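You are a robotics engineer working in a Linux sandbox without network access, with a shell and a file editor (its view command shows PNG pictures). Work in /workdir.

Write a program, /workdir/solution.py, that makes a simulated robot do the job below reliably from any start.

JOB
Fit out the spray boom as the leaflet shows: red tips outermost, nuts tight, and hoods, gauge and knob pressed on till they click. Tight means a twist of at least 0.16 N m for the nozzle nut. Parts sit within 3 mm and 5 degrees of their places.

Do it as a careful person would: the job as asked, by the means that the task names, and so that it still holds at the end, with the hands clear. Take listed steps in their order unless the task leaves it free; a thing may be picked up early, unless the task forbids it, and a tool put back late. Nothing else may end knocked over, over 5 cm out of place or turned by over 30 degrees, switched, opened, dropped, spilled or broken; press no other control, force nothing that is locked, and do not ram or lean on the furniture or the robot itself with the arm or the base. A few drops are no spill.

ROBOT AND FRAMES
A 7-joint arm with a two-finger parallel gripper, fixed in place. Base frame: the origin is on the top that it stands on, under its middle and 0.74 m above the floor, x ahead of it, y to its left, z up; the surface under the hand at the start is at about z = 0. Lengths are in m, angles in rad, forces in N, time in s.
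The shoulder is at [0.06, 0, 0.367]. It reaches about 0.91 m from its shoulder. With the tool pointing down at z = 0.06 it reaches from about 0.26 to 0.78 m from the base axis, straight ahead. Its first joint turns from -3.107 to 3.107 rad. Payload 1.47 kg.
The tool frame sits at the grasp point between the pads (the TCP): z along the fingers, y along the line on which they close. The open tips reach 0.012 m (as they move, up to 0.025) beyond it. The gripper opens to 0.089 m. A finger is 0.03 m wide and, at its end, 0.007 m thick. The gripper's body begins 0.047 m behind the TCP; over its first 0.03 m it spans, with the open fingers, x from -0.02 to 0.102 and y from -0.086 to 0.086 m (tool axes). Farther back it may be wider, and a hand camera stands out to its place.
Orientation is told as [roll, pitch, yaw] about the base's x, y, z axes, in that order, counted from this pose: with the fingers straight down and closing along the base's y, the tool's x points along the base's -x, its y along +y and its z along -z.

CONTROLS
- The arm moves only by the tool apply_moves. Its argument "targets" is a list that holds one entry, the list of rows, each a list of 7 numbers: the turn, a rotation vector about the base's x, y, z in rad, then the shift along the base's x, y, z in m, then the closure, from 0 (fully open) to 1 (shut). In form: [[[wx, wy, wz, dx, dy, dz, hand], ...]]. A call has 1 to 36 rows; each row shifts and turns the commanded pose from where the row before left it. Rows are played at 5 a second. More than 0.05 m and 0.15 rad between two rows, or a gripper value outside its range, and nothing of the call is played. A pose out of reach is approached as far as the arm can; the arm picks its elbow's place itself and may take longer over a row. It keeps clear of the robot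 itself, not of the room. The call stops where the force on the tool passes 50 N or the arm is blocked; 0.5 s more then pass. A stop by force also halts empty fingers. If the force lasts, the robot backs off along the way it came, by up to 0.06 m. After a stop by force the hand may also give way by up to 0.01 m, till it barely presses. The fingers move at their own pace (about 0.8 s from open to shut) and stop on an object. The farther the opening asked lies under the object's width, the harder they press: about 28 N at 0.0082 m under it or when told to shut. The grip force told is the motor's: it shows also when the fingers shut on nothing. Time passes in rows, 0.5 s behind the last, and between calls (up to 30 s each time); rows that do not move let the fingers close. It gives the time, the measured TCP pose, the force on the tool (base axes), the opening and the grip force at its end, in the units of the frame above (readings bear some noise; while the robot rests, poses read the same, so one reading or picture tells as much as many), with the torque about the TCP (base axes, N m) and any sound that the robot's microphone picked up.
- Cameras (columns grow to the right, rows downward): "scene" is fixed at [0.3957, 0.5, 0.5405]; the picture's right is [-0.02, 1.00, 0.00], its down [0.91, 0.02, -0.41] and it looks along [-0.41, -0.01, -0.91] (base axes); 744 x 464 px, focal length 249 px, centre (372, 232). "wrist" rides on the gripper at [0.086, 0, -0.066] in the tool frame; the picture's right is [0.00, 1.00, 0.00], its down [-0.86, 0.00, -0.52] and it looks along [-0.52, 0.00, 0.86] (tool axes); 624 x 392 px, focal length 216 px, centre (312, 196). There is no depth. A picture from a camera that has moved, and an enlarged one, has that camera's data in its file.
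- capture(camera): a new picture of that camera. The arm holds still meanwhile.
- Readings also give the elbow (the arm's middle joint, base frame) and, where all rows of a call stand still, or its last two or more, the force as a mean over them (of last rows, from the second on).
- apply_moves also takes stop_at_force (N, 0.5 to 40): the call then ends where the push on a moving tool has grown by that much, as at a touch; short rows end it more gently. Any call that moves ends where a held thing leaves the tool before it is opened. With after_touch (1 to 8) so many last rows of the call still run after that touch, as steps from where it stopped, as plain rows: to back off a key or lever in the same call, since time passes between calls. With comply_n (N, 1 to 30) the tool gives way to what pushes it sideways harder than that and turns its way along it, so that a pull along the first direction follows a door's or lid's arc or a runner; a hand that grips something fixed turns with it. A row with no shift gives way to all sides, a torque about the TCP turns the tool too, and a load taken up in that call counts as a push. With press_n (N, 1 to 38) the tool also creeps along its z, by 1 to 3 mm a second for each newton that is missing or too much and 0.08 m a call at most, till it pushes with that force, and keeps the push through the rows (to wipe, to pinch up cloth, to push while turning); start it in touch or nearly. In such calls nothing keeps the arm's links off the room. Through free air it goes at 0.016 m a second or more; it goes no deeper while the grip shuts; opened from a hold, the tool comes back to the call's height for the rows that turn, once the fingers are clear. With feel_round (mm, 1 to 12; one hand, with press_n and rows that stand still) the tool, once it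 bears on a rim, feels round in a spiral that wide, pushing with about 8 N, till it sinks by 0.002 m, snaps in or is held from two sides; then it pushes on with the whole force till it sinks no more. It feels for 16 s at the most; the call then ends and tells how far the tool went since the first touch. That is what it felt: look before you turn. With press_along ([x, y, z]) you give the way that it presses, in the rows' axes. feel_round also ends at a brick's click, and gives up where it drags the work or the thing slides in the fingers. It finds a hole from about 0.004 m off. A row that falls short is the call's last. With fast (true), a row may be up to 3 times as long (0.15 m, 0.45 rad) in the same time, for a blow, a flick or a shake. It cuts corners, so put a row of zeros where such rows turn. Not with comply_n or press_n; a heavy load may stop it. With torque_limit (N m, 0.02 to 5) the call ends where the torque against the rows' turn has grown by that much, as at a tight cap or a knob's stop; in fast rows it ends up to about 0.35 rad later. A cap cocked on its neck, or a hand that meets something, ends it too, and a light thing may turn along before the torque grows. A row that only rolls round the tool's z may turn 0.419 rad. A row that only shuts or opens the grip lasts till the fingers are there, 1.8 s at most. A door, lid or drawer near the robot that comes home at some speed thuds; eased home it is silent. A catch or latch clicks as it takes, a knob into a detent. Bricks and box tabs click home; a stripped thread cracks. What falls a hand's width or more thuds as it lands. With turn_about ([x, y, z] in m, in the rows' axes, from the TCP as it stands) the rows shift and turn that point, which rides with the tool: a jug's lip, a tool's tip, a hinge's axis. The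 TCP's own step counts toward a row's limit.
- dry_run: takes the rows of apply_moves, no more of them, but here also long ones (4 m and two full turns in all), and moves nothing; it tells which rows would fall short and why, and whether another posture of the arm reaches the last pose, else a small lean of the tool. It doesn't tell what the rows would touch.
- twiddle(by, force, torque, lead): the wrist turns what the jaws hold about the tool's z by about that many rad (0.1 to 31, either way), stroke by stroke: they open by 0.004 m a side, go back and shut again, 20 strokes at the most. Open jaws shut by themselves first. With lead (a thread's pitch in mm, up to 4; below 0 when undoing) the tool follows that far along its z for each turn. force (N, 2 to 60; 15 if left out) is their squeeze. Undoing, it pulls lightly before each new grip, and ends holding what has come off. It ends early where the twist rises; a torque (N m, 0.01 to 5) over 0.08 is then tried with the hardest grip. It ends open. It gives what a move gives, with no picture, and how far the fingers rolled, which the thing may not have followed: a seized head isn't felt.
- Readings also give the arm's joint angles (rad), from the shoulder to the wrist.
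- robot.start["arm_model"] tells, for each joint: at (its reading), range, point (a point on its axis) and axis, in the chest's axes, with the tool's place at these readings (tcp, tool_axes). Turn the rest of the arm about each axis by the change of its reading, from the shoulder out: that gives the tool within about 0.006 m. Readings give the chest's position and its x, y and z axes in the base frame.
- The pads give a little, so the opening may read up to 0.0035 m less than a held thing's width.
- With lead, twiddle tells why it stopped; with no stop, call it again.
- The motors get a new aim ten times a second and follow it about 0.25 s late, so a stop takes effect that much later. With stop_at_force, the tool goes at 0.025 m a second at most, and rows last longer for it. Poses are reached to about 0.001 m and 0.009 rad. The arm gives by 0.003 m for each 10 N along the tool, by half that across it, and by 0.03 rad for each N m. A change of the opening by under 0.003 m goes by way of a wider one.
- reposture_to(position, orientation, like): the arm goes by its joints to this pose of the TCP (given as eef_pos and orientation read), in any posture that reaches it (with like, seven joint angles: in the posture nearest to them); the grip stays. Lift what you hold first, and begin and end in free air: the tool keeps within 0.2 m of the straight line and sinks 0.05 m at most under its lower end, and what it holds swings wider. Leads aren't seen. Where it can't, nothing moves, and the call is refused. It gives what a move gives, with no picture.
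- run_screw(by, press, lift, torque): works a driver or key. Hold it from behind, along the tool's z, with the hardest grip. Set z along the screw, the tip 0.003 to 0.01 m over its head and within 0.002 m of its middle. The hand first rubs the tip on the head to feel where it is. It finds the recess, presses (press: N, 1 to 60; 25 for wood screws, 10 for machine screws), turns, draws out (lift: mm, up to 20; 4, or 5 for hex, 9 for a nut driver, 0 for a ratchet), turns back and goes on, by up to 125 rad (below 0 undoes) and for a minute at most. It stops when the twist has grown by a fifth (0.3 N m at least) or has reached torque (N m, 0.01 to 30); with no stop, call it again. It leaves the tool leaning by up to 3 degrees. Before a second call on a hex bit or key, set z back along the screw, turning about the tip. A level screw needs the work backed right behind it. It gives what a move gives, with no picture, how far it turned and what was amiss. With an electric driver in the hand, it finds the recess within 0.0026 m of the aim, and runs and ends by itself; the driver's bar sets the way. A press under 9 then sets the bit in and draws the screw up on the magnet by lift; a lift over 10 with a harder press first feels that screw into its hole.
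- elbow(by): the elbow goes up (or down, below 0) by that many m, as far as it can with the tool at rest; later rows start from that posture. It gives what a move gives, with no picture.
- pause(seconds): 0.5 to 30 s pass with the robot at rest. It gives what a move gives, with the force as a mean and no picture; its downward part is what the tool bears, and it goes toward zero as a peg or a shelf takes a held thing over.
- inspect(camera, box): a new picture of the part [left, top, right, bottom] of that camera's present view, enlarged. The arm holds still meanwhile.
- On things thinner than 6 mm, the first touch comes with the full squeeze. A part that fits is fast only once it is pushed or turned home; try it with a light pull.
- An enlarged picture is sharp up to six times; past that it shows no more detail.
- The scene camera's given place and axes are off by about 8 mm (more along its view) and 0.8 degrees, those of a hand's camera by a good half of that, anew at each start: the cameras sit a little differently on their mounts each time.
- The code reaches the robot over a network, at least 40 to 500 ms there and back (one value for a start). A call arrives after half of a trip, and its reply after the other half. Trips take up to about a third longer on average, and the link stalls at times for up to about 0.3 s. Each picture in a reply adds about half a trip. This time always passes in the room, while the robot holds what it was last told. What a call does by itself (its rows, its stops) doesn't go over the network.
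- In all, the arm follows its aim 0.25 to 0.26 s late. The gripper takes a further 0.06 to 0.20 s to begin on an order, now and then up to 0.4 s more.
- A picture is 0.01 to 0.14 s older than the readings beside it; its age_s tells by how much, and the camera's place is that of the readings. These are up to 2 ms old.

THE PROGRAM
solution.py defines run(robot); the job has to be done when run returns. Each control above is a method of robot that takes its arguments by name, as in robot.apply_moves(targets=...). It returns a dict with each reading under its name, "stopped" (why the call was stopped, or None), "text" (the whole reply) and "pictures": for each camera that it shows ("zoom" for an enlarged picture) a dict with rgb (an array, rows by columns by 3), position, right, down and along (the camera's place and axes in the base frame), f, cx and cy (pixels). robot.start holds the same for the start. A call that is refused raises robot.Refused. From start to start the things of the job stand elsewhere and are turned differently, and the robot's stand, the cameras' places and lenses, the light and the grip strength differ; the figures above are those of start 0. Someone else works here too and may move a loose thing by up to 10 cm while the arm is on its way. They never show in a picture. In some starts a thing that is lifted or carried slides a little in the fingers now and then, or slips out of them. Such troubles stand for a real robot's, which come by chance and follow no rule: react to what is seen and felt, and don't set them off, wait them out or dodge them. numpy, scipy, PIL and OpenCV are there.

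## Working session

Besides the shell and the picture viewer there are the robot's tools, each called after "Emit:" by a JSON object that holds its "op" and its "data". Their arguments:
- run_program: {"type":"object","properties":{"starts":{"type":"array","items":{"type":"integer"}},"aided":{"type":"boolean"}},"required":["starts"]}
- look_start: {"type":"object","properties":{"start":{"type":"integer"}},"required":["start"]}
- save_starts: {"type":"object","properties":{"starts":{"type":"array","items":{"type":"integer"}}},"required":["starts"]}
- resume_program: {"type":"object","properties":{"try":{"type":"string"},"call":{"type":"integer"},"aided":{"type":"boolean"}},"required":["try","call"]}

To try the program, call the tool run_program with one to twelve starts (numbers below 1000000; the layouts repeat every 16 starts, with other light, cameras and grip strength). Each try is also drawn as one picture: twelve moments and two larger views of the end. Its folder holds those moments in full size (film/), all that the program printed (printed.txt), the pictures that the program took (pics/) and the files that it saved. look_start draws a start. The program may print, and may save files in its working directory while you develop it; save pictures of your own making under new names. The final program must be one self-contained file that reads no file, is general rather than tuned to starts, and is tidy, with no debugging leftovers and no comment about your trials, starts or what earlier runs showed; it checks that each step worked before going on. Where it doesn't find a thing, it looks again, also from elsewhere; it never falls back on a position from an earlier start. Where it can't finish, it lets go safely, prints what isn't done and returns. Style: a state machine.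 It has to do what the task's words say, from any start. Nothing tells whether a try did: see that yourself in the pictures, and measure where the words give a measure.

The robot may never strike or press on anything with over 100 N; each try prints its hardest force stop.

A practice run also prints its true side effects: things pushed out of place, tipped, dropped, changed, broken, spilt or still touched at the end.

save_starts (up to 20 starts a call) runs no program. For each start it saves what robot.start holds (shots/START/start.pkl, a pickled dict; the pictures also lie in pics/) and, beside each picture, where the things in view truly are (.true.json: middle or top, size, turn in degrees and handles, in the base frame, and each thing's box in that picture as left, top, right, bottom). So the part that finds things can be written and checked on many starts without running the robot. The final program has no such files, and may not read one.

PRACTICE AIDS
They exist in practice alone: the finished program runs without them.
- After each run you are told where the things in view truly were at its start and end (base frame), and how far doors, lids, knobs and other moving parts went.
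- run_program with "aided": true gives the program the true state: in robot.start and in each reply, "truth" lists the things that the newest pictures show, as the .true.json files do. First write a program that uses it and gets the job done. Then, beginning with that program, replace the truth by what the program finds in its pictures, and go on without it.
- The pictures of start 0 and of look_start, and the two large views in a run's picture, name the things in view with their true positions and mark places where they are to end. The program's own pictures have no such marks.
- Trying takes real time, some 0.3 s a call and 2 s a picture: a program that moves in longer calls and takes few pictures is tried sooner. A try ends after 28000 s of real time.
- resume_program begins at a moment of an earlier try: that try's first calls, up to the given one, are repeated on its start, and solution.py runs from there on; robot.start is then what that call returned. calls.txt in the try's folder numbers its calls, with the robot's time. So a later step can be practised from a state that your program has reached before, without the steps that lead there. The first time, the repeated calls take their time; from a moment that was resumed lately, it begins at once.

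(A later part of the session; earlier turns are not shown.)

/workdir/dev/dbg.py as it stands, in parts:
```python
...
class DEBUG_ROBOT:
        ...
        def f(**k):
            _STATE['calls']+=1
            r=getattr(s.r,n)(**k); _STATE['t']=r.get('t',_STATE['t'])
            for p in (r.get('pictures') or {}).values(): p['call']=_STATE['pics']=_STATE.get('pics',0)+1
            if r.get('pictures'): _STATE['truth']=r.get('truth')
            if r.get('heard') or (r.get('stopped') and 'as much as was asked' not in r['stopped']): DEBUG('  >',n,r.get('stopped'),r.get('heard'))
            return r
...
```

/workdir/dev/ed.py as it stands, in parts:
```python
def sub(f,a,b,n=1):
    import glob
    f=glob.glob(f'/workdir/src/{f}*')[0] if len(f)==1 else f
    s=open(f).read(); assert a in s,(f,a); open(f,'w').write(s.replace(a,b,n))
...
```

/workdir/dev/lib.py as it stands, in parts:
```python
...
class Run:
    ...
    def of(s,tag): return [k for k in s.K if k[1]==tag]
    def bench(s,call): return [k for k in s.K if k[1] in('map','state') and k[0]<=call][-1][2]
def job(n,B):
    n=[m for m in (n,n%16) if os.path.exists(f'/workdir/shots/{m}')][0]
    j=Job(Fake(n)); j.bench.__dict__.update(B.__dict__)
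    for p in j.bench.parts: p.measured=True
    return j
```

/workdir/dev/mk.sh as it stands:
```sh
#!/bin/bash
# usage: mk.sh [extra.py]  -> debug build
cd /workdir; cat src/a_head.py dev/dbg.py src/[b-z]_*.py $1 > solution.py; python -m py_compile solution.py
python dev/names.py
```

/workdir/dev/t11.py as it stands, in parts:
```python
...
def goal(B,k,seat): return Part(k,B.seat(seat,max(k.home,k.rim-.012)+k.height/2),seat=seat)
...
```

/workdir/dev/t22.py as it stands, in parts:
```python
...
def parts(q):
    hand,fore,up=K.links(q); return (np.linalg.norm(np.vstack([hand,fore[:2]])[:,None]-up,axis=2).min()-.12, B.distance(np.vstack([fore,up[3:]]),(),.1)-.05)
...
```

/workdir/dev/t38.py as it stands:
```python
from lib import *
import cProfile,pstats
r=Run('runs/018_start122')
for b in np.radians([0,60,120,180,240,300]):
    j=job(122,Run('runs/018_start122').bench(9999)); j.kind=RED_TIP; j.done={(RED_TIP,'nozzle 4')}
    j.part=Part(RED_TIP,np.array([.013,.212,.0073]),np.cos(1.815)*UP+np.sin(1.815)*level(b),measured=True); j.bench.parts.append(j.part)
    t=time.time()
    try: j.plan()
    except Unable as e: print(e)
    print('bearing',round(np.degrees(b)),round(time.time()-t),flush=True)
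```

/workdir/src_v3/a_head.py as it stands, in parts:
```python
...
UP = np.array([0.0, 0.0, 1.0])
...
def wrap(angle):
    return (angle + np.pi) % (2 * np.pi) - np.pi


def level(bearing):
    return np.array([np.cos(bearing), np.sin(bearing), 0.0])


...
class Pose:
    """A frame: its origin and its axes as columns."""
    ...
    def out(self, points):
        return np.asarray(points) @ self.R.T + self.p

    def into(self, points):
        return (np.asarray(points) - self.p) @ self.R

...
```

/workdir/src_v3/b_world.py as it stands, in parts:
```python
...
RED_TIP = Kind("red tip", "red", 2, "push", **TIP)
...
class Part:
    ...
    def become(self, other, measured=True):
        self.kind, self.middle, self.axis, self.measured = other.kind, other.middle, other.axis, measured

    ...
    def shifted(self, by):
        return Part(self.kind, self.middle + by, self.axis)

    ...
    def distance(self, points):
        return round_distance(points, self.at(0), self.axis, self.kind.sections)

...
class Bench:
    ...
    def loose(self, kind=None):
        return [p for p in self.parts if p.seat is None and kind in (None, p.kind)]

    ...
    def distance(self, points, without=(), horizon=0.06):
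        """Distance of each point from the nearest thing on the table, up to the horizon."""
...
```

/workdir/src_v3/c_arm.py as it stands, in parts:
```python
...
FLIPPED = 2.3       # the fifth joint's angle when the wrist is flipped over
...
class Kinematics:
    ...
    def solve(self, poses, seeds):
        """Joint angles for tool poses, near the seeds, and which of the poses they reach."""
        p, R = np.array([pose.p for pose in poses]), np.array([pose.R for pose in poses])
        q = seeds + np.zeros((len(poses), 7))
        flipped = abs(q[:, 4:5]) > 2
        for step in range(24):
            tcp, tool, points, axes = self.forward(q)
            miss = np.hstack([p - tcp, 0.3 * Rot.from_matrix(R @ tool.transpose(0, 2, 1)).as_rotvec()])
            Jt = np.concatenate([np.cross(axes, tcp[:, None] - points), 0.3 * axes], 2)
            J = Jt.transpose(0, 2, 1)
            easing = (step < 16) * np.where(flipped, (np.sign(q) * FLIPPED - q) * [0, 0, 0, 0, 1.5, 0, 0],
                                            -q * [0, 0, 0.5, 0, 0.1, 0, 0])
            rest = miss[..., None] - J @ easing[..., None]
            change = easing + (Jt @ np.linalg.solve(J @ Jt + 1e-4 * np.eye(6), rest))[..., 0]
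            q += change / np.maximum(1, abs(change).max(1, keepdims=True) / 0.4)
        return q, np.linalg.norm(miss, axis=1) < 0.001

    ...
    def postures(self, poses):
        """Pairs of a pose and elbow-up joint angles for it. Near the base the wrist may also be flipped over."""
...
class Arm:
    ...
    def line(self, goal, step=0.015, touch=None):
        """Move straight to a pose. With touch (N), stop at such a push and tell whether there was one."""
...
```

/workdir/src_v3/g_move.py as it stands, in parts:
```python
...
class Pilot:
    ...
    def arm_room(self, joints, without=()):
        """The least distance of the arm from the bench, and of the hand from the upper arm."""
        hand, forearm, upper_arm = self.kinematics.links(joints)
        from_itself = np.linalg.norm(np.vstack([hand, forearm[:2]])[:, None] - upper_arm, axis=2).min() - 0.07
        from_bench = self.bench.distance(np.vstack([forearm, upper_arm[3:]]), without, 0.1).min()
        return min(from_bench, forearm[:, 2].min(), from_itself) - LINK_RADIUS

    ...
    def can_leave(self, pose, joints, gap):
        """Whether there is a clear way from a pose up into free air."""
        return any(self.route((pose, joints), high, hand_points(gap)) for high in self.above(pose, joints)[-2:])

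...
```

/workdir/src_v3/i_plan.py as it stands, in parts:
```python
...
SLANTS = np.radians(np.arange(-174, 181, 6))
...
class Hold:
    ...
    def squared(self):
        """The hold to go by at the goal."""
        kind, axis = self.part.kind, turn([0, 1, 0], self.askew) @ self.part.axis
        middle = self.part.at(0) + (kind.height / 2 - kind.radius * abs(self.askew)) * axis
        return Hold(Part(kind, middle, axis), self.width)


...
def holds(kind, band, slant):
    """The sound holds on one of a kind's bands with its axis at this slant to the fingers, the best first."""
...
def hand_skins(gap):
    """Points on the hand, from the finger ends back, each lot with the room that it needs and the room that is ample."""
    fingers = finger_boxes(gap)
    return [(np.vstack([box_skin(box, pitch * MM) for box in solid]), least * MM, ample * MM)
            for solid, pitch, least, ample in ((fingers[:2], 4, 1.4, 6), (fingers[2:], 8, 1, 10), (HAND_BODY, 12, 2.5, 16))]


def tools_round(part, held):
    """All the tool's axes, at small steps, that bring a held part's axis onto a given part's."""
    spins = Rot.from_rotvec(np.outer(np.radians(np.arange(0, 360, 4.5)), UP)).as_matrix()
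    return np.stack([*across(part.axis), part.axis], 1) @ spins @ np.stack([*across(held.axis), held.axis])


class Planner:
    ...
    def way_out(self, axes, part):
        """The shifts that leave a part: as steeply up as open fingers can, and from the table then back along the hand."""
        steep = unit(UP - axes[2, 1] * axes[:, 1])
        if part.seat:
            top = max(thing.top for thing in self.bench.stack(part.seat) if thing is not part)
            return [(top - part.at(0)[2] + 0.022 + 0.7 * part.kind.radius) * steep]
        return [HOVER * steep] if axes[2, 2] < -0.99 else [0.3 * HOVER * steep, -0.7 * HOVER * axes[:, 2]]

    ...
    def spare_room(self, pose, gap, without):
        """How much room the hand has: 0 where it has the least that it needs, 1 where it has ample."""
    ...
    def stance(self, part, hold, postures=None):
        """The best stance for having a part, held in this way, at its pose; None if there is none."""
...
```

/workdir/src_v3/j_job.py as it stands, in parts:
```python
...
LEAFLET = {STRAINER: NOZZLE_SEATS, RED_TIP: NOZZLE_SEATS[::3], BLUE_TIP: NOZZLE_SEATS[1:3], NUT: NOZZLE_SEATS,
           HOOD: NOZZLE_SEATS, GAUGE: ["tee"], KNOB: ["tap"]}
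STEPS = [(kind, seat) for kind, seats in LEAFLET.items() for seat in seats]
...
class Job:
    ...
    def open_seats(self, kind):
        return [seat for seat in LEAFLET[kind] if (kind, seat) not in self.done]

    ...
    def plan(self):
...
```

```bash
cd /workdir && cat src/d_eye.py src/f_fit.py; cat dev/ed.py dev/t39.py
```

```text
# ---------------------------------------------------------------- pictures

def camera_of(picture):
    axes = np.stack([picture["right"], picture["down"], picture["along"]], 1)
    return Pose(np.array(picture["position"], float), Rot.from_matrix(axes).as_matrix())


class View:
    """A picture with its camera; the mount's error (shift and turn, in the camera's axes) is allowed for."""

    def __init__(self, picture, told, mount_error=np.zeros(6), tool=None, gap=OPEN_GAP):
        self.told, self.tool, self.gap = told, tool, gap
        DEBUG_VIEW(self, picture)
        self.rgb = np.asarray(picture["rgb"])
        self.f = picture["f"]
        self.centre = np.array([picture["cx"], picture["cy"]]) - 0.5
        self.size = np.array(self.rgb.shape[1::-1])
        self.correct(mount_error)

    def correct(self, mount_error):
        self.camera = Pose(self.told.out(mount_error[:3]), self.told.R @ Rot.from_rotvec(mount_error[3:]).as_matrix())

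    def pixels(self, points):
        seen = self.camera.into(points)
        return seen[..., :2] / np.maximum(seen[..., 2:], 0.002) * self.f + self.centre

    def shows(self, points, border=2):
        pixels = self.pixels(points)
        return ((pixels >= border) & (pixels <= self.size - 1 - border)).all(-1)

    def rays(self, pixels):
        flat = (np.asarray(pixels) - self.centre) / self.f
        return unit(np.concatenate([flat, np.ones_like(flat[..., :1])], -1)) @ self.camera.R.T

    def at_height(self, pixels, height):
        rays = self.rays(pixels)
        return self.camera.p + rays * (height - self.camera.p[2]) / np.minimum(rays[..., 2:], -0.01)

    def behind_hand(self, points, margin):
        hand = np.concatenate([finger_boxes(self.gap), HAND_BODY[:1]])
        return boxes_hide(self.tool.into(self.camera.p), self.tool.into(points), hand, margin)

    def logs(self, blur):
        return np.log(cv2.GaussianBlur(self.rgb.astype(np.float32), (0, 0), blur) + 10)

    def sample(self, image, points, outside=0.0):
        """The image's values at a two-dimensional array of points."""
        return cv2.remap(image, self.pixels(points).astype(np.float32), None, cv2.INTER_LINEAR, borderValue=outside)


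class Eye:
    """The hand camera."""

    def __init__(self, robot, arm):
        self.robot, self.arm = robot, arm
        self.whole = robot.start["pictures"]["wrist"]
        told = camera_of(self.whole)
        self.mount = Pose(arm.pose.into(told.p), arm.pose.R.T @ told.R)
        self.mount_error = np.zeros(6)

    def tool_for(self, camera):
        axes = camera.R @ self.mount.R.T
        return Pose(camera.p - axes @ self.mount.p, axes)

    def view_of(self, picture):
        """The camera's pose is taken from the tool's, so that what is seen agrees with where the fingers go."""
        tool = self.arm.pose
        return View(picture, Pose(tool.out(self.mount.p), tool.R @ self.mount.R), self.mount_error, tool, self.arm.gap)

    def look(self):
        return self.view_of(self.robot.capture(camera="wrist")["pictures"]["wrist"])

    def look_at(self, point, radius):
        """An enlarged picture of what lies within the radius of a point."""
        seen = self.mount.into(self.arm.pose.into(point))
        half = np.array([self.whole["cx"], self.whole["cy"]])
        depth = max(seen[2], 0.03)
        share = np.clip(self.whole["f"] * radius * np.linalg.norm(seen) / depth ** 2 / half[1], 1 / 6, 1)
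        if share > 0.8:
            return self.look()
        middle = np.clip(half + self.whole["f"] * seen[:2] / depth, share * half, (2 - share) * half)
        box = np.round([*(middle - share * half), *(middle + share * half)]).astype(int).tolist()
        return self.view_of(self.robot.inspect(camera="wrist", box=box)["pictures"]["zoom"])


def table_grid(middle, half, pitch, height):
    ticks = np.arange(-round(half / pitch), round(half / pitch) + 1) * pitch
    x, y = np.meshgrid(middle[0] + ticks, middle[1] + ticks, indexing="ij")
    return np.stack([x, y, np.full_like(x, height)], -1)


def find_cradle(view, middle, half, yaws, pitch):
    """Match the wooden cradle and rack to a picture. Gives the boom's frame and how clear the match is."""
    logs = view.logs(0.8)
    wood = np.clip(logs[..., 0] - logs[..., 1], 0, 0.6)
    grid = table_grid(middle, half + 0.3, pitch, 0.015)
    plan = view.sample(wood, grid, outside=float(np.median(wood)))
    patch = table_grid((0, 0), 0.31, pitch, 0.0119)

    def mean(image, where):
        return cv2.filter2D(image, -1, (where / where.sum()).reshape(patch.shape[:2]).astype(np.float32))

    best, frame = -np.inf, None
    for yaw in yaws:
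        points = Pose.on_table(0, 0, yaw).into(patch.reshape(-1, 3))
        plank, pipe = box_distance(points, PLANKS), box_distance(points, PIPE)
        on, off = (plank < 0.001) & (pipe > 0.012), (plank > 0.004) & (plank < 0.04)
        spread = sum(mean(plan ** 2, where) - mean(plan, where) ** 2 for where in (on, off))
        match = (mean(plan, on) - mean(plan, off)) / np.sqrt(spread + 0.01)
        if match.max() > best:
            best, frame = match.max(), Pose.on_table(*grid.reshape(-1, 3)[match.argmax(), :2], yaw)
    return frame, best


def find_hole(view, expected, bore, search, pitch=0.0003):
    """The middle of a dark round hole in a level surface near the expected point, or None."""
    grid = table_grid(expected, bore / 2 + search, pitch, expected[2])
    if not view.shows(grid[::len(grid) - 1, ::len(grid) - 1]).all():
        return None
    red = view.sample(view.rgb[..., 0].astype(np.float32), grid)
    around = np.percentile(red, 70)
    dark = np.clip((0.75 * around - red) / (0.45 * around + 1), 0, 1)
    count, labels, stats, _ = cv2.connectedComponentsWithStats((dark > 0).astype(np.uint8))
    for n in range(1, count):
        left, top, width, height = stats[n, :4]
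        weight = dark * (labels == n)
        diameter = 2 * pitch * np.sqrt(weight.sum() / np.pi)
        whole = min(left, top) > 0 and max(left + width, top + height) < len(grid)
        if whole and abs(np.log(width / height)) < 0.22 and -0.0028 < diameter - bore < 0.0012:
            return np.tensordot(weight, grid, 2) / weight.sum()
    return None


def calibrate(views, boom, mount_error):
    """Fit the camera's mount and the rack's place to the rack's holes as several views show them.

    Gives the mount's error, the boom's frame and how many of the views agree with them.
    """
    x = np.r_[mount_error, boom.p[:2], np.arctan2(boom.R[1, 0], boom.R[0, 0])]
    for search, softness in ((0.012, 0.5), (0.005, 0.12)):
        sightings = []
        for view in views:
            view.correct(x[:6])
            holes = enumerate(zip(Pose.on_table(*x[6:]).out(RACK_HOLES), RACK_BORES))
            found = {n: find_hole(view, hole, bore, search) for n, (hole, bore) in holes
                     if unit(view.camera.p - hole)[2] > 0.55}
            found = {n: view.pixels(hole) for n, hole in found.items() if hole is not None}
            if found:
                sightings.append((view, list(found), np.array(list(found.values()))))

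        def misses(x):
            holes = Pose.on_table(*x[6:]).out(RACK_HOLES)
            for view, _, _ in sightings:
                view.correct(x[:6])
            return [(view.pixels(holes[numbers]) - pixels).ravel() for view, numbers, pixels in sightings]

        x = least_squares(lambda x: np.concatenate(misses(x) + [12 * x[:6]]), x,
                          loss="cauchy" if softness < 0.2 else "soft_l1", f_scale=softness, x_scale=MM).x
    agreeing = sum(len(miss) >= 6 and np.median(abs(miss)) < 0.25 for miss in misses(x))
    DEBUG("calibrate", (x * 1000).round(2), [(len(m) // 2, round(float(np.median(abs(m))), 2)) for m in misses(x)])
    for view in views:
        view.correct(x[:6])
    return x[:6], Pose.on_table(*x[6:]), agreeing


# ---------------------------------------------------------------- measuring a part by its edges

def outline(part, eye):
    """Points on those edges of a part that face the eye, and the edges' directions there."""
    kind, foot, axis = part.kind, part.at(0), part.axis
    rise = (eye - foot) @ axis
    aside = eye - foot - rise * axis + 1e-9
    first = unit(aside)
    second = np.cross(axis, first)
    step = kind.span / 12
    points, directions = [], []
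    for height, radius in kind.rims:
        angles = np.linspace(0, 2 * np.pi, max(24, int(2 * np.pi * radius / step)), endpoint=False)[:, None]
        points.append(foot + height * axis + radius * (np.cos(angles) * first + np.sin(angles) * second))
        directions.append(np.cos(angles) * second - np.sin(angles) * first)
    for z0, r0, z1, r1 in kind.sections:
        slope = (r1 - r0) / (z1 - z0)
        cosine = (r0 + slope * (rise - z0)) / np.linalg.norm(aside)
        for side in (-1, 1) if abs(cosine) < 0.9 else ():
            radial = cosine * first + side * np.sqrt(1 - cosine ** 2) * second
            heights = np.arange(0.8 * step, z1 - z0 - step / 2, step)[:, None]
            points.append(foot + z0 * axis + r0 * radial + heights * (axis + slope * radial))
            directions.append(np.tile(unit(axis + slope * radial), (len(heights), 1)))
    points, directions = np.vstack(points), np.vstack(directions)
    surface = points - np.minimum(part.distance(points), 0)[:, None] * axis
    sight = surface[:, None] + unit(eye - points)[:, None] * np.geomspace(0.6 * MM, 2 * kind.span, 18)[:, None]
    clear = part.distance(sight.reshape(-1, 3)).reshape(len(points), -1).min(1) > -0.03 * MM
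    return points[clear], directions[clear]


class Edges:
    """The edges in a close picture."""

    def __init__(self, view, bench, without):
        self.view, self.bench, self.without = view, bench, without
        image = np.log(cv2.GaussianBlur(view.rgb.astype(np.float32), (0, 0), 1.1) + 25)
        self.slopes = [cv2.Sobel(image, cv2.CV_32F, x, 1 - x, scale=1 / 8) for x in (1, 0)]
        x, y = self.slopes
        grain = np.stack([(x * x - y * y).sum(2), 2 * (x * y).sum(2)], 2) / ((x * x + y * y).sum(2) + 0.03 ** 2)[..., None]
        self.grain = cv2.GaussianBlur(grain, (0, 0), 3) - 0.7 * cv2.GaussianBlur(grain, (0, 0), 9)

    def normals(self, points, directions):
        """The directions square to the edges, in space and in the picture."""
        along = unit(self.view.pixels(points + 0.1 * MM * directions) - self.view.pixels(points) + 1e-9)
        return unit(np.cross(directions, points - self.view.camera.p) + 1e-12), along[:, ::-1] * [1, -1]

    def sweep(self, part, shifts):
        """How well the part's outline lies on edges, for each of many shifts."""
        points, directions = outline(part, self.view.camera.p)
        x, y = self.normals(points, directions)[1].T
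        moves = self.view.pixels(part.middle + shifts) - self.view.pixels(part.middle)
        places = self.view.pixels(points).astype(np.float32) + moves.astype(np.float32)[:, None]
        grain = cv2.remap(self.grain, places, None, cv2.INTER_LINEAR).reshape(len(shifts), -1)
        return grain @ np.stack([x * x - y * y, 2 * x * y], 1).astype(np.float32).ravel() / len(points)

    def match(self, part, reach):
        """For each point of the outline that shows: its normal, the way to the nearest edge, and that edge's worth."""
        view = self.view
        points, directions = outline(part, view.camera.p)
        lifted = points + 4 * MM * unit(view.camera.p - points)
        shown = view.shows(points) & ~view.behind_hand(points, 0) & ~self.bench.hides(view.camera.p, lifted, self.without)
        if shown.mean() > 0.25:
            points, directions = points[shown], directions[shown]
        normals, flat = self.normals(points, directions)
        offsets = np.linspace(-2.5 * reach, 2.5 * reach, 41)
        x, y = (view.sample(slope, points[:, None] + offsets[:, None] * normals[:, None]) for slope in self.slopes)
        nx, ny = flat.T[:, :, None, None]
        strength = np.maximum(np.linalg.norm(x * nx + y * ny, axis=2) - 1.5 * np.linalg.norm(x * ny - y * nx, axis=2), 0)
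        peak = (strength[:, 1:-1] >= strength[:, :-2]) & (strength[:, 1:-1] > strength[:, 2:])
        worth = (strength ** 2 / (strength ** 2 + 0.022 ** 2) * np.exp(-0.5 * (offsets / reach) ** 2))[:, 1:-1] * peak
        return points, normals, offsets[1 + worth.argmax(1)], worth.max(1)


def refine(edges, guess, freedom):
    """Move a guessed part onto the edges of the pictures. Gives the part and its score, from 0 to 1.

    The rows of freedom are the shifts and turns (m, rad) by which the guess may well be wrong.
    """
    part, amounts = guess, np.zeros(len(freedom))
    for reach in guess.kind.roughness + guess.kind.span * np.array([0.08, 0.06, 0.04, 0.02, 0.01, 0, 0, 0]):
        points, normals, offsets, worth = map(np.concatenate, zip(*(e.match(part, reach) for e in edges)))
        slopes = np.hstack([normals, np.cross(points - part.middle, normals)]) @ freedom.T
        weighted = slopes.T * worth ** 2 / (1.5 * reach) ** 2
        amounts += np.linalg.solve(weighted @ slopes + np.eye(len(freedom)), weighted @ offsets - amounts)
        shift, spin = (amounts @ freedom).reshape(2, 3)
        part = Part(guess.kind, guess.middle + shift, Rot.from_rotvec(spin).apply(guess.axis))
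    return part, worth.mean()


def freedom(sideways, upward, tilt):
    return np.diag([sideways * MM, sideways * MM, upward * MM, tilt, tilt, tilt])


def measure(edges, guesses, spread, leeway, keep=3):
    """Slide each guess over the table by up to the spread, refine the most likely ones, and give the best."""
    ranked = []
    for guess in guesses:
        shifts = table_grid((0, 0), spread, guess.kind.span / 18, 0).reshape(-1, 3)
        scores = sum(e.sweep(guess, shifts) for e in edges)
        ranked.append((scores.max(), Part(guess.kind, guess.middle + shifts[scores.argmax()], guess.axis)))
    ranked.sort(key=lambda entry: -entry[0])
    return max((refine(edges, guess, leeway) for _, guess in ranked[:keep]), key=lambda fit: fit[1])


def resting_guesses(kind, place, floors, tilts):
    """The ways in which a part of this kind may lie at a place."""
    for floor in floors:
        for tilt in tilts:
            middle = np.array([*place[:2], floor + kind.resting_height(tilt)])
            for bearing in np.linspace(0, 2 * np.pi, max(1, round(28 * np.sin(tilt))), endpoint=False):
                yield Part(kind, middle, np.cos(tilt) * UP + np.sin(tilt) * level(bearing))
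def sub(f,a,b,n=1):
    import glob
    f=glob.glob(f'/workdir/src/{f}*')[0] if len(f)==1 else f
    s=open(f).read(); assert a in s,(f,a); open(f,'w').write(s.replace(a,b,n))
def cut(f,a,b,new):
    import glob
    f=glob.glob(f'/workdir/src/{f}*')[0] if len(f)==1 else f
    s=open(f).read(); i=s.index(a); j=s.index(b,i+1) if b else len(s); open(f,'w').write(s[:i]+new+s[j:])
from lib import *
import cProfile,pstats,collections
b=np.radians(float(sys.argv[1]))
j=job(122,Run('runs/018_start122').bench(9999)); P=j.planner; pil=j.pilot
part=Part(RED_TIP,np.array([.013,.212,.0073]),np.cos(1.815)*UP+np.sin(1.815)*level(b),measured=True); j.bench.parts.append(part)
def go():
  C=collections.Counter()
  for band in (0,None):
    for s in SLANTS:
        hs=holds(RED_TIP,band,s)
        if not hs: continue
        ps=P.postures(part,hs[0].part)
        for h in hs:
            for R,q,c in ps:
                pose=Pose(part.middle-R@h.part.middle,R); w=P.way_out(R,part); o=h.width+.006
                why='room' if P.spare_room(pose,o,[part])<=0 else 'arm' if min(pil.arm_room(x,[part]) for x in q)<.008 else 'way' if not all(P.spare_room(pose.shifted(x),o,[part])>0 for x in (w[0]/2,w[0],sum(w))) else 'leave' if not pil.can_leave(pose.shifted(sum(w)),q[1],o) else 'ok'
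                C[why if why=='room' else (why,band,round(np.degrees(s)))]+=1
  print(C)
cProfile.run('go()','/tmp/p'); pstats.Stats('/tmp/p').sort_stats('cumtime').print_stats(9)
for s in (42,102,132):
  for h in holds(RED_TIP,0,SLANTS[np.argmin(abs(SLANTS-np.radians(s)))])[:3]:
    out=[]
    for R,q,c in P.postures(part,h.part):
        pose=Pose(part.middle-R@h.part.middle,R); sk=[pose.out(x[0]) for x in hand_skins(.018)]
        out.append((abs(R[2,1]),R[:,2].round(2),R[:,0].round(2),np.round([x[:,2].min()*1e3 for x in sk],1),np.round([j.bench.distance(x,[part]).min()*1e3 for x in sk],1)))
    print(s,len(out),*min(out,key=lambda o:o[0])[1:])
```

```bash
cd /workdir && ls runs | tr '\n' ' '; cat > dev/t40.py <<'E'
from lib import *
import collections
b=np.radians(float(sys.argv[1]))
j=job(122,Run('runs/018_start122').bench(9999)); P=j.planner; pil=j.pilot
part=Part(RED_TIP,np.array([.013,.212,.0073]),np.cos(1.815)*UP+np.sin(1.815)*level(b),measured=True); j.bench.parts.append(part)
print('boom',j.bench.boom.p,np.degrees(j.bench.boom.yaw),'part in boom',j.bench.boom.into(part.middle))
print([(p.kind.name,(p.middle-part.middle).round(3)) for p in j.bench.loose() if 0<np.linalg.norm(p.middle-part.middle)<.25])
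taken=Part(RED_TIP,part.middle)
for s in SLANTS:
    C=collections.Counter()
    hs=holds(RED_TIP,None,s)
    ps=P.postures(taken,hs[0].part)
    best=(-9,)
    for h in hs:
        for R,q,c in ps:
            pose=Pose(part.middle-R@h.part.middle,R); w=P.way_out(R,part); o=h.width+.006
            sp=P.spare_room(pose,o,[part])
            sk=[pose.out(x[0]) for x in hand_skins(round(o,3))]
            m=min(min(x[:,2].min(),j.bench.distance(x,[part]).min()) for x in sk)
            if m>best[0]: best=(m,R[:,2].round(2),np.round([x[:,2].min()*1e3 for x in sk],1),np.round([j.bench.distance(x,[part]).min()*1e3 for x in sk],1))
            why='room' if sp<=0 else 'arm' if min(pil.arm_room(x,[part]) for x in q)<.008 else 'way' if not all(P.spare_room(pose.shifted(x),o,[part])>0 for x in (w[0]/2,w[0],sum(w))) else 'leave' if not pil.can_leave(pose.shifted(sum(w)),q[1],o) else 'ok'
            C[why]+=1
    if ps: print(round(np.degrees(s)),len(ps),dict(C),*best[1:])
E
timeout 500 python dev/t40.py 0
```

```text
004_start0 005_start0 006_start0 007_start0 007_start6 008_start0 009_start0 010_start4 010_start9 011_start16 011_start17 011_start18 011_start19 011_start21 011_start22 011_start23 011_start24 011_start26 011_start27 011_start30 011_start31 013_start0 013_start19 013_start36 013_start37 013_start38 013_start41 013_start43 013_start46 014_start0 014_start38 014_start7 015_start7 016_start9 017_start100 017_start101 017_start103 017_start104 017_start105 017_start107 017_start110 017_start111 017_start96 017_start97 017_start98 017_start99 018_start118 018_start120 018_start121 018_start122 019_start121 020_start121 021_start121 022_start121 023_start118 023_start121 boom [0.33   0.1796 0.    ] -0.08767111449517068 part in boom [-0.317   0.0319  0.0073]
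[('gauge', array([0.112, 0.164, 0.011]))]
-90 66 {'room': 660} [ 0.08 -1.   -0.  ] [  2.8  -0.7 -90.7] [35.2 34.9 39.3]
-84 74 {'room': 740} [ 0.08 -0.99 -0.1 ] [  2.6   2.9 -82. ] [34.2 33.6 39.4]
-78 84 {'room': 840} [ 0.23 -0.95 -0.21] [  2.4   5.  -72.3] [33.2 28.3 42.8]
-72 90 {'room': 900} [ 0.07 -0.95 -0.31] [  2.2   6.4 -61.8] [32.7 27.3 38.8]
-66 88 {'room': 880} [ 0.07 -0.91 -0.41] [  2.1   7.8 -50.4] [32.4 23.2 40.7]
-60 85 {'room': 850} [ 0.2  -0.84 -0.5 ] [  2.1   9.2 -38.5] [32.5 16.4 25.1]
-54 84 {'room': 840} [ 0.06 -0.81 -0.59] [  2.1  10.6 -26. ] [33.  15.3 27.4]
-48 85 {'room': 850} [ 0.06 -0.74 -0.67] [  2.2  11.9 -13.2] [33.7 10.6 20.1]
-42 89 {'room': 890} [ 0.05 -0.67 -0.74] [ 2.4 13.2 -0.2] [34.7  6.  12.6]
-36 82 {'room': 819, 'way': 1} [-0.   -0.59 -0.81] [ 2.6 14.4 12.9] [36.1  3.3  8.9]
-30 84 {'room': 840} [ 0.04 -0.5  -0.87] [ 0.3 13.1 23.5] [40.2  1.2  1.2]
-24 101 {'room': 1010} [ 0.03 -0.41 -0.91] [-1.4 12.1 34.4] [44.   0.1 -1.1]
-18 117 {'room': 1170} [-0.   -0.31 -0.95] [-1.8 12.3 46.1] [46.9  1.9  1.2]
-12 130 {'room': 1300} [-0.   -0.21 -0.98] [-0.7 13.8 58.8] [48.6  0.2 -1.4]
-6 146 {'room': 1460} [-0.   -0.1  -0.99] [-0.  14.8 70.5] [50.9 -5.9 -7.8]
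0 146 {'room': 1460} [ 0.  0. -1.] [ 4.7 19.7 76.5] [ 49.3 -13.8 -14.2]
6 145 {'room': 1450} [-0.   -0.1  -0.99] [ 2.  16.8 72.6] [48.9 -5.7 -9.6]
12 113 {'room': 1130} [-0.   -0.21 -0.98] [-0.7 13.8 68.1] [48.6  0.2 -4.6]
18 60 {'room': 600} [-0.18 -0.25 -0.95] [-3.3 10.8 62.9] [ 48.5 -13.1 -14.7]
24 39 {'room': 390} [-0.33 -0.24 -0.91] [-7.7  5.8 55.2] [ 50.3 -14.7 -14.1]
30 34 {'room': 340} [-0.49 -0.12 -0.87] [-9.9  2.8 49. ] [ 50.4 -10.3 -15. ]
36 30 {'room': 300} [-0.57 -0.14 -0.81] [-9.   2.8 45.2] [ 47.7  -8.  -15. ]
42 33 {'room': 330} [-0.66 -0.1  -0.74] [-10.5   0.3  36.7] [ 47.6  -2.5 -14.6]
48 34 {'room': 340} [-0.74 -0.06 -0.67] [-1.5  8.2 35. ] [ 37.4  -6.5 -14.1]
54 34 {'room': 340} [-0.81  0.   -0.59] [-11.6  -3.2  13.8] [ 46.7   9.5 -15. ]
60 38 {'room': 380} [-0.86  0.07 -0.5 ] [-7.4 -0.3  6.6] [ 42.1  10.5 -14.1]
66 40 {'room': 400} [-0.91  0.07 -0.41] [-3.2  2.4 -0.7] [ 37.8  11.4 -14.2]
72 42 {'room': 420} [-0.94  0.15 -0.31] [ 1.6  5.8 -7.4] [ 33.3  12.3 -15.6]
78 34 {'room': 340} [-0.74  0.64 -0.21] [  2.4   5.  -18.1] [ 33.2   3.2 -15.4]
84 21 {'room': 210} [-0.76  0.65 -0.1 ] [  2.6   2.9 -29.1] [ 34.    2.  -12.9]
90 3 {'room': 30} [-0.99  0.16 -0.  ] [  2.8  -0.7 -39.7] [ 35.2  31.7 -13.2]
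```

```bash
cd /workdir && cat > dev/t41.py <<'E'
from lib import *
j=job(122,Run('runs/018_start122').bench(9999)); P=j.planner; pil=j.pilot; K=pil.kinematics
part=Part(RED_TIP,np.array([.013,.212,.0073]))
print(K.low,K.high)
h=holds(RED_TIP,None,np.radians(60))[0]
for R in tools_round(part,h.part)[::3]:
    pose=Pose(part.middle-R@h.part.middle,R)
    o=K.postures([pose])
    sk=[pose.out(x[0]) for x in hand_skins(.028)]
    K2=K.within_limits; K.within_limits=lambda q:np.ones(len(q),bool); o2=K.postures([pose]); K.within_limits=K2
    print(R[:,2].round(2),len(o),[q.round(2) for _,q in o2[:1]],np.round([j.bench.distance(x,[part]).min()*1e3 for x in sk],1))
E
timeout 500 python dev/t41.py
```

```text
[-3.0543 -2.0246 -3.0543 -0.0524 -3.0543 -1.6581 -3.0543] [3.0543 2.0595 3.0543 3.1591 3.0543 3.1067 3.0543]
[ 0.    0.87 -0.5 ] 1 [array([-2.97,  0.96, -0.11,  2.9 , -1.94,  1.05, -2.3 ])] [ 43.1  11.6 -34.2]
[-0.2   0.84 -0.5 ] 2 [array([-0.85, -1.5 ,  0.02,  4.03,  0.43,  1.61, -2.88])] [ 43.1  11.6 -30.7]
[-0.39  0.77 -0.5 ] 2 [array([0.31, 0.94, 0.11, 2.9 , 1.92, 1.05, 2.33])] [ 43.1   8.3 -29.3]
[-0.56  0.66 -0.5 ] 2 [array([0.5 , 0.82, 0.1 , 2.85, 1.78, 0.99, 2.53])] [ 43.1   6.5 -17.4]
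[-0.7   0.51 -0.5 ] 2 [array([0.61, 0.75, 0.11, 2.78, 1.58, 0.93, 2.69])] [ 43.1  10.1 -15.2]
[-0.8   0.33 -0.5 ] 2 [array([0.68, 0.72, 0.12, 2.71, 1.35, 0.88, 2.85])] [ 43.1  11.6 -15.1]
[-0.86  0.14 -0.5 ] 1 [array([0.76, 0.71, 0.14, 2.63, 1.12, 0.88, 2.99])] [ 43.1  11.6 -15.1]
[-0.86 -0.07 -0.5 ] 0 [array([0.86, 0.72, 0.13, 2.54, 0.9 , 0.91, 3.11])] [ 43.1  11.6 -15.1]
[-0.82 -0.27 -0.5 ] 0 [array([ 0.97,  0.73,  0.11,  2.44,  0.72,  0.98, -3.1 ])] [ 43.1  11.6 -15.1]
[-0.74 -0.45 -0.5 ] 0 [array([ 1.1 ,  0.75,  0.09,  2.35,  0.57,  1.05, -3.05])] [ 43.1  11.6 -11.6]
[-0.61 -0.61 -0.5 ] 0 [array([ 1.22,  0.78,  0.07,  2.26,  0.44,  1.12, -3.04])] [43.1 12.   3.9]
[-0.45 -0.74 -0.5 ] 0 [array([ 1.35,  0.81,  0.06,  2.18,  0.32,  1.18, -3.04])] [43.1 19.3 12.1]
[-0.27 -0.82 -0.5 ] 0 [array([ 1.49,  0.83,  0.04,  2.12,  0.22,  1.23, -3.06])] [43.1 25.5 18.9]
[-0.07 -0.86 -0.5 ] 0 [array([ 1.62,  0.84,  0.02,  2.07,  0.12,  1.27, -3.09])] [43.1 30.5 23.9]
[ 0.14 -0.86 -0.5 ] 0 [array([ 1.75,  0.85,  0.  ,  2.06,  0.02,  1.28, -3.13])] [43.1 28.9 22.5]
[ 0.33 -0.8  -0.5 ] 0 [array([ 1.89,  0.85, -0.01,  2.06, -0.07,  1.28,  3.11])] [43.1 23.7 16.8]
[ 0.51 -0.7  -0.5 ] 0 [array([ 2.02,  0.84, -0.03,  2.09, -0.17,  1.25,  3.08])] [43.1 17.   9.4]
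[ 0.66 -0.56 -0.5 ] 0 [array([ 2.15,  0.82, -0.05,  2.14, -0.27,  1.21,  3.05])] [43.1 11.6 -1.3]
[ 0.77 -0.39 -0.5 ] 0 [array([ 2.29,  0.79, -0.06,  2.22, -0.38,  1.15,  3.04])] [ 43.1  11.6 -14.4]
[ 0.84 -0.2  -0.5 ] 0 [array([ 2.42,  0.77, -0.08,  2.3 , -0.5 ,  1.08,  3.04])] [ 43.1  11.6 -16.6]
[ 0.87 -0.   -0.5 ] 0 [array([ 2.54,  0.74, -0.1 ,  2.39, -0.64,  1.01,  3.07])] [ 43.1  11.6 -23.4]
[ 0.84  0.2  -0.5 ] 0 [array([ 2.66,  0.72, -0.12,  2.49, -0.8 ,  0.94,  3.13])] [ 43.1  11.6 -29. ]
[ 0.77  0.39 -0.5 ] 0 [array([ 2.77,  0.71, -0.13,  2.58, -1.  ,  0.89, -3.05])] [ 43.1  11.6 -29. ]
[ 0.66  0.56 -0.5 ] 0 [array([ 2.86,  0.71, -0.13,  2.67, -1.23,  0.88, -2.92])] [ 43.1   8.3 -27.2]
[ 0.51  0.7  -0.5 ] 1 [array([ 2.93,  0.73, -0.12,  2.74, -1.46,  0.9 , -2.77])] [ 43.1   6.5 -24.9]
[ 0.33  0.8  -0.5 ] 1 [array([-3.27,  0.78, -0.1 ,  2.81, -1.68,  0.96, -2.61])] [ 43.1  10.1 -29.3]
[ 0.14  0.86 -0.5 ] 1 [array([-3.13,  0.87, -0.1 ,  2.87, -1.86,  1.03, -2.44])] [ 43.1  11.6 -34.2]
```

```bash
cd /workdir/dev && python - <<'E'
from ed import *
sub('c','''            easing = (step < 16) * np.where(flipped, (np.sign(q) * FLIPPED - q) * [0, 0, 0, 0, 1.5, 0, 0],
                                            -q * [0, 0, 0.5, 0, 0.1, 0, 0])
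''','''            easing = np.where(flipped, (np.sign(q) * FLIPPED - q) * [0, 0, 0, 0, 1.5, 0, 0], -q * [0, 0, 0.5, 0, 0.1, 0, 0])
            easing[:, 6] = 3 * (np.clip(wrap(q[:, 6]), -2.75, 2.75) - wrap(q[:, 6]))
            easing *= step < 16
''')
E
cd /workdir; timeout 500 python dev/t41.py | sed -n 8,26p | cut -c1-110; timeout 550 python dev/t38.py 2>&1 | grep -v '# plan'
```

```text
[-0.86  0.14 -0.5 ] 1 [array([ 1.07,  0.71, -0.11,  2.61,  1.24,  1.05,  2.92])] [ 43.1  11.6 -15.1]
[-0.86 -0.07 -0.5 ] 0 [array([ 1.32,  0.74, -0.26,  2.51,  1.12,  1.16,  2.96])] [ 43.1  11.6 -15.1]
[-0.82 -0.27 -0.5 ] 1 [array([ 0.49,  0.83,  0.48,  2.48,  0.33,  0.81, -2.8 ])] [ 43.1  11.6 -15.1]
[-0.74 -0.45 -0.5 ] 1 [array([ 0.7 ,  0.82,  0.41,  2.37,  0.26,  0.94, -2.81])] [ 43.1  11.6 -11.6]
[-0.61 -0.61 -0.5 ] 1 [array([ 0.87,  0.84,  0.37,  2.27,  0.16,  1.04, -2.82])] [43.1 12.   3.9]
[-0.45 -0.74 -0.5 ] 1 [array([ 1.01,  0.86,  0.36,  2.19,  0.06,  1.13, -2.82])] [43.1 19.3 12.1]
[-0.27 -0.82 -0.5 ] 1 [array([ 1.12,  0.88,  0.36,  2.12, -0.05,  1.21, -2.83])] [43.1 25.5 18.9]
[-0.07 -0.86 -0.5 ] 1 [array([ 1.23,  0.9 ,  0.38,  2.07, -0.17,  1.28, -2.84])] [43.1 30.5 23.9]
[ 0.14 -0.86 -0.5 ] 1 [array([ 1.32,  0.92,  0.41,  2.05, -0.3 ,  1.33, -2.86])] [43.1 28.9 22.5]
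[ 0.33 -0.8  -0.5 ] 1 [array([ 2.3 ,  0.91, -0.39,  2.06,  0.24,  1.3 ,  2.85])] [43.1 23.7 16.8]
[ 0.51 -0.7  -0.5 ] 1 [array([ 2.4 ,  0.89, -0.37,  2.09,  0.12,  1.25,  2.84])] [43.1 17.   9.4]
[ 0.66 -0.56 -0.5 ] 1 [array([ 2.51,  0.87, -0.36,  2.15, -0.  ,  1.18,  2.83])] [43.1 11.6 -1.3]
[ 0.77 -0.39 -0.5 ] 1 [array([ 2.64,  0.85, -0.36,  2.23, -0.11,  1.09,  2.82])] [ 43.1  11.6 -14.4]
[ 0.84 -0.2  -0.5 ] 0 [array([ 2.79,  0.83, -0.39,  2.32, -0.21,  0.99,  2.81])] [ 43.1  11.6 -16.6]
[ 0.87 -0.   -0.5 ] 0 [array([ 2.97,  0.82, -0.44,  2.42, -0.29,  0.88,  2.81])] [ 43.1  11.6 -23.4]
[ 0.84  0.2  -0.5 ] 0 [array([ 3.2 ,  0.84, -0.52,  2.53, -0.35,  0.74,  2.79])] [ 43.1  11.6 -29. ]
[ 0.77  0.39 -0.5 ] 0 [array([ 2.37,  0.72,  0.19,  2.56, -1.18,  1.11, -2.95])] [ 43.1  11.6 -29. ]
[ 0.66  0.56 -0.5 ] 1 [array([ 2.65,  0.71,  0.03,  2.66, -1.31,  1.  , -2.89])] [ 43.1   8.3 -27.2]
[ 0.51  0.7  -0.5 ] 1 [array([ 2.92,  0.73, -0.11,  2.74, -1.47,  0.91, -2.77])] [ 43.1   6.5 -24.9]
  # PLAN red tip -> [0.0002 0.3301 0.01  ] tilt 104->0 slant 48 foot [-18.4   0.    3.9] hc 1.53 lean 48 play 12 cost 2.58
  # !! relocate red tip 104 0
[0] relocate red tip 104 0
bearing 0 16
  # PLAN red tip -> nozzle 1 tilt 104->0 slant -42 foot [-2.8  0.  10.1] hc 1.90 lean 62 play 12 cost 2.55
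bearing 60 1
  # PLAN red tip -> [0.0002 0.3301 0.01  ] tilt 104->0 slant 48 foot [-18.4   0.    3.9] hc 1.53 lean 48 play 12 cost 2.68
  # !! relocate red tip 104 0
[0] relocate red tip 104 0
bearing 120 15
  # PLAN red tip -> [0.0002 0.3301 0.01  ] tilt 104->0 slant 48 foot [-18.4   0.    3.9] hc 1.53 lean 48 play 12 cost 2.58
  # !! relocate red tip 104 0
[0] relocate red tip 104 0
bearing 180 15
  # PLAN red tip -> [0.0002 0.3301 0.01  ] tilt 104->0 slant 48 foot [-18.4   0.    3.9] hc 1.53 lean 48 play 12 cost 2.71
  # !! relocate red tip 104 0
[0] relocate red tip 104 0
bearing 240 14
  # PLAN red tip -> [0.0002 0.3301 0.01  ] tilt 104->0 slant 48 foot [-18.4   0.    3.9] hc 1.53 lean 48 play 12 cost 2.71
  # !! relocate red tip 104 0
[0] relocate red tip 104 0
bearing 300 16
```

```bash
cd /workdir && cat > dev/t42.py <<'E'
from lib import *
import lib,io,contextlib
out=[]
for d in sys.argv[1:]:
    r=Run('runs/'+d); n=int(d.split('start')[1]); S=r.of('state'); seen=set(); line=[]
    for a,b in zip(S,S[1:]):
        if len(a[5]) in seen: continue
        seen.add(len(a[5]))
        j=job(n,a[2]); j.done={STEPS[i] for i in a[5]}
        j.kind=next((k for k in LEAFLET if j.open_seats(k)),None)
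        if not j.kind: continue
        fits=[k[2] for k in r.of('fit') if a[0]<=k[0]<=b[0] and k[2].kind is j.kind and k[4]>.5]
        for p in j.bench.loose(j.kind):
            near=[f for f in fits if np.linalg.norm(f.middle-p.middle)<.02]
            if near: p.become(near[-1])
        if not j.bench.loose(j.kind): continue
        j.part=min(j.bench.loose(j.kind),key=lambda p:-p.tilt)
        t=time.time()
        with contextlib.redirect_stdout(io.StringIO()):
            try: j.plan(); pl=j.planner.stance(j.goal,j.hold.squared()); res=f"{j.stance.cost+j.hold.cost+pl.cost:.1f}"+('' if j.goal.seat else 'R')+('S' if max(abs(j.stance.joints[6]),abs(pl.joints[6]))>2.76 else '')
            except Unable: res='NONE'
        t=time.time()-t
        line.append(j.kind.name[0]+res+(f"({t:.0f}s)" if t>2.5 else ''))
    print(d,*line,flush=True)
E
(timeout 570 python dev/t42.py 017_start{96,97,98,99,100,101,103} > /tmp/a.txt 2>&1 &  timeout 570 python dev/t42.py 017_start{107,110,111} 018_start{118,120,121,122} > /tmp/b.txt 2>&1; wait); cat /tmp/a.txt /tmp/b.txt
```

```text
017_start96 s0.0 s0.6 s0.1 s0.0 r0.5 r0.8 b1.0 b1.1 n0.1 n0.1 n0.6 n0.6 h0.1 h0.1 h0.1 h0.1 g0.4 k0.1
017_start97 s0.0 s0.0 s0.0 s0.5 r1.1 r1.3 b1.1 b0.5 n0.1 n0.1 n0.1 n0.1 h0.1 h0.1 h0.1 h0.1 g0.1 k0.9(8s)
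017_start98 s0.1 s0.0 s0.0 s0.0 r0.5 r1.0(4s) b0.9 b0.5 n0.1 n1.3(7s) n1.3(7s) n0.1 h0.1 h1.0 h0.1 h0.1 g0.1 k0.4
017_start99 s0.0 s0.4 s0.6 s0.0 r3.4(48s) r1.3 b1.6(21s) b0.5 n0.1 n0.4 n0.4 n0.1 h0.7 h0.1 h0.1 h0.1 g0.4 k1.1(7s)
017_start100 s1.2(5s) s0.1 s0.0 s0.4 r6.5(3s) r0.5 b0.6 b0.5 n0.1 n0.6 n0.1 n0.5 h0.1 h0.1 h0.1 h0.4 g0.1 k0.4
017_start101 s0.0 s0.0 s0.0 s0.1 r6.5S(4s) r1.1 b1.0(11s) b0.5 n0.7(3s) n0.1 n0.1 n0.6 h0.1 h0.1 h0.1 h0.1 g0.1 k0.9(3s)
017_start103 s0.0 s0.1 s0.0 s0.2 r0.7 r1.1 b1.6(4s) b0.5 n0.2 n0.1 n0.3 n0.6 h0.1 h0.1 h0.6 h0.1 g0.1 k0.2
017_start107 s0.0 s0.0 s0.0 s0.0 r7.2(3s) r0.5 b0.5 b0.5 n0.1 n0.1 n0.1 n0.1 h0.4 h0.1 h0.1 h0.1 g0.1 k0.1
017_start110 s0.9(9s) s0.3 s0.0 s0.0 r0.5 r0.5 b1.0 b1.3 n0.1 n0.1 n0.1 n0.1 h0.1 h0.1 h0.2 h0.1 g0.5 k0.5
017_start111 s0.0 s0.0 s0.6 s0.1 r0.8 r2.1(15s) b0.9(5s) b0.5 n0.1 n0.1 n1.3 n0.1 h0.1 h0.1 h0.1 h0.1 g0.1 k0.6
018_start118 s0.1 s0.1 s0.2 s0.1 r1.0 r1.7(6s) b1.1 b0.5 n0.1 n0.1 n0.6 n0.6 h0.1 h0.1 h0.2 h0.1 g0.1 k0.4
018_start120 s0.5 s0.1 s0.5 s0.8 r0.5 r0.6 b2.1(24s) b0.7 n0.6 n0.1 n0.1 n0.1 h0.1 h0.1 h0.1 h1.3 g0.1 k0.1
018_start121 s0.2 s0.1 s0.1 s0.3 r1.4 r4.7(66s) b0.5 b0.5 n0.3
018_start122 s0.2 s0.2 s0.6 s0.1 r1.0
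```

```bash
cd /workdir && dev/mk.sh dev/x_drop.py
```

```text
(no output)
```

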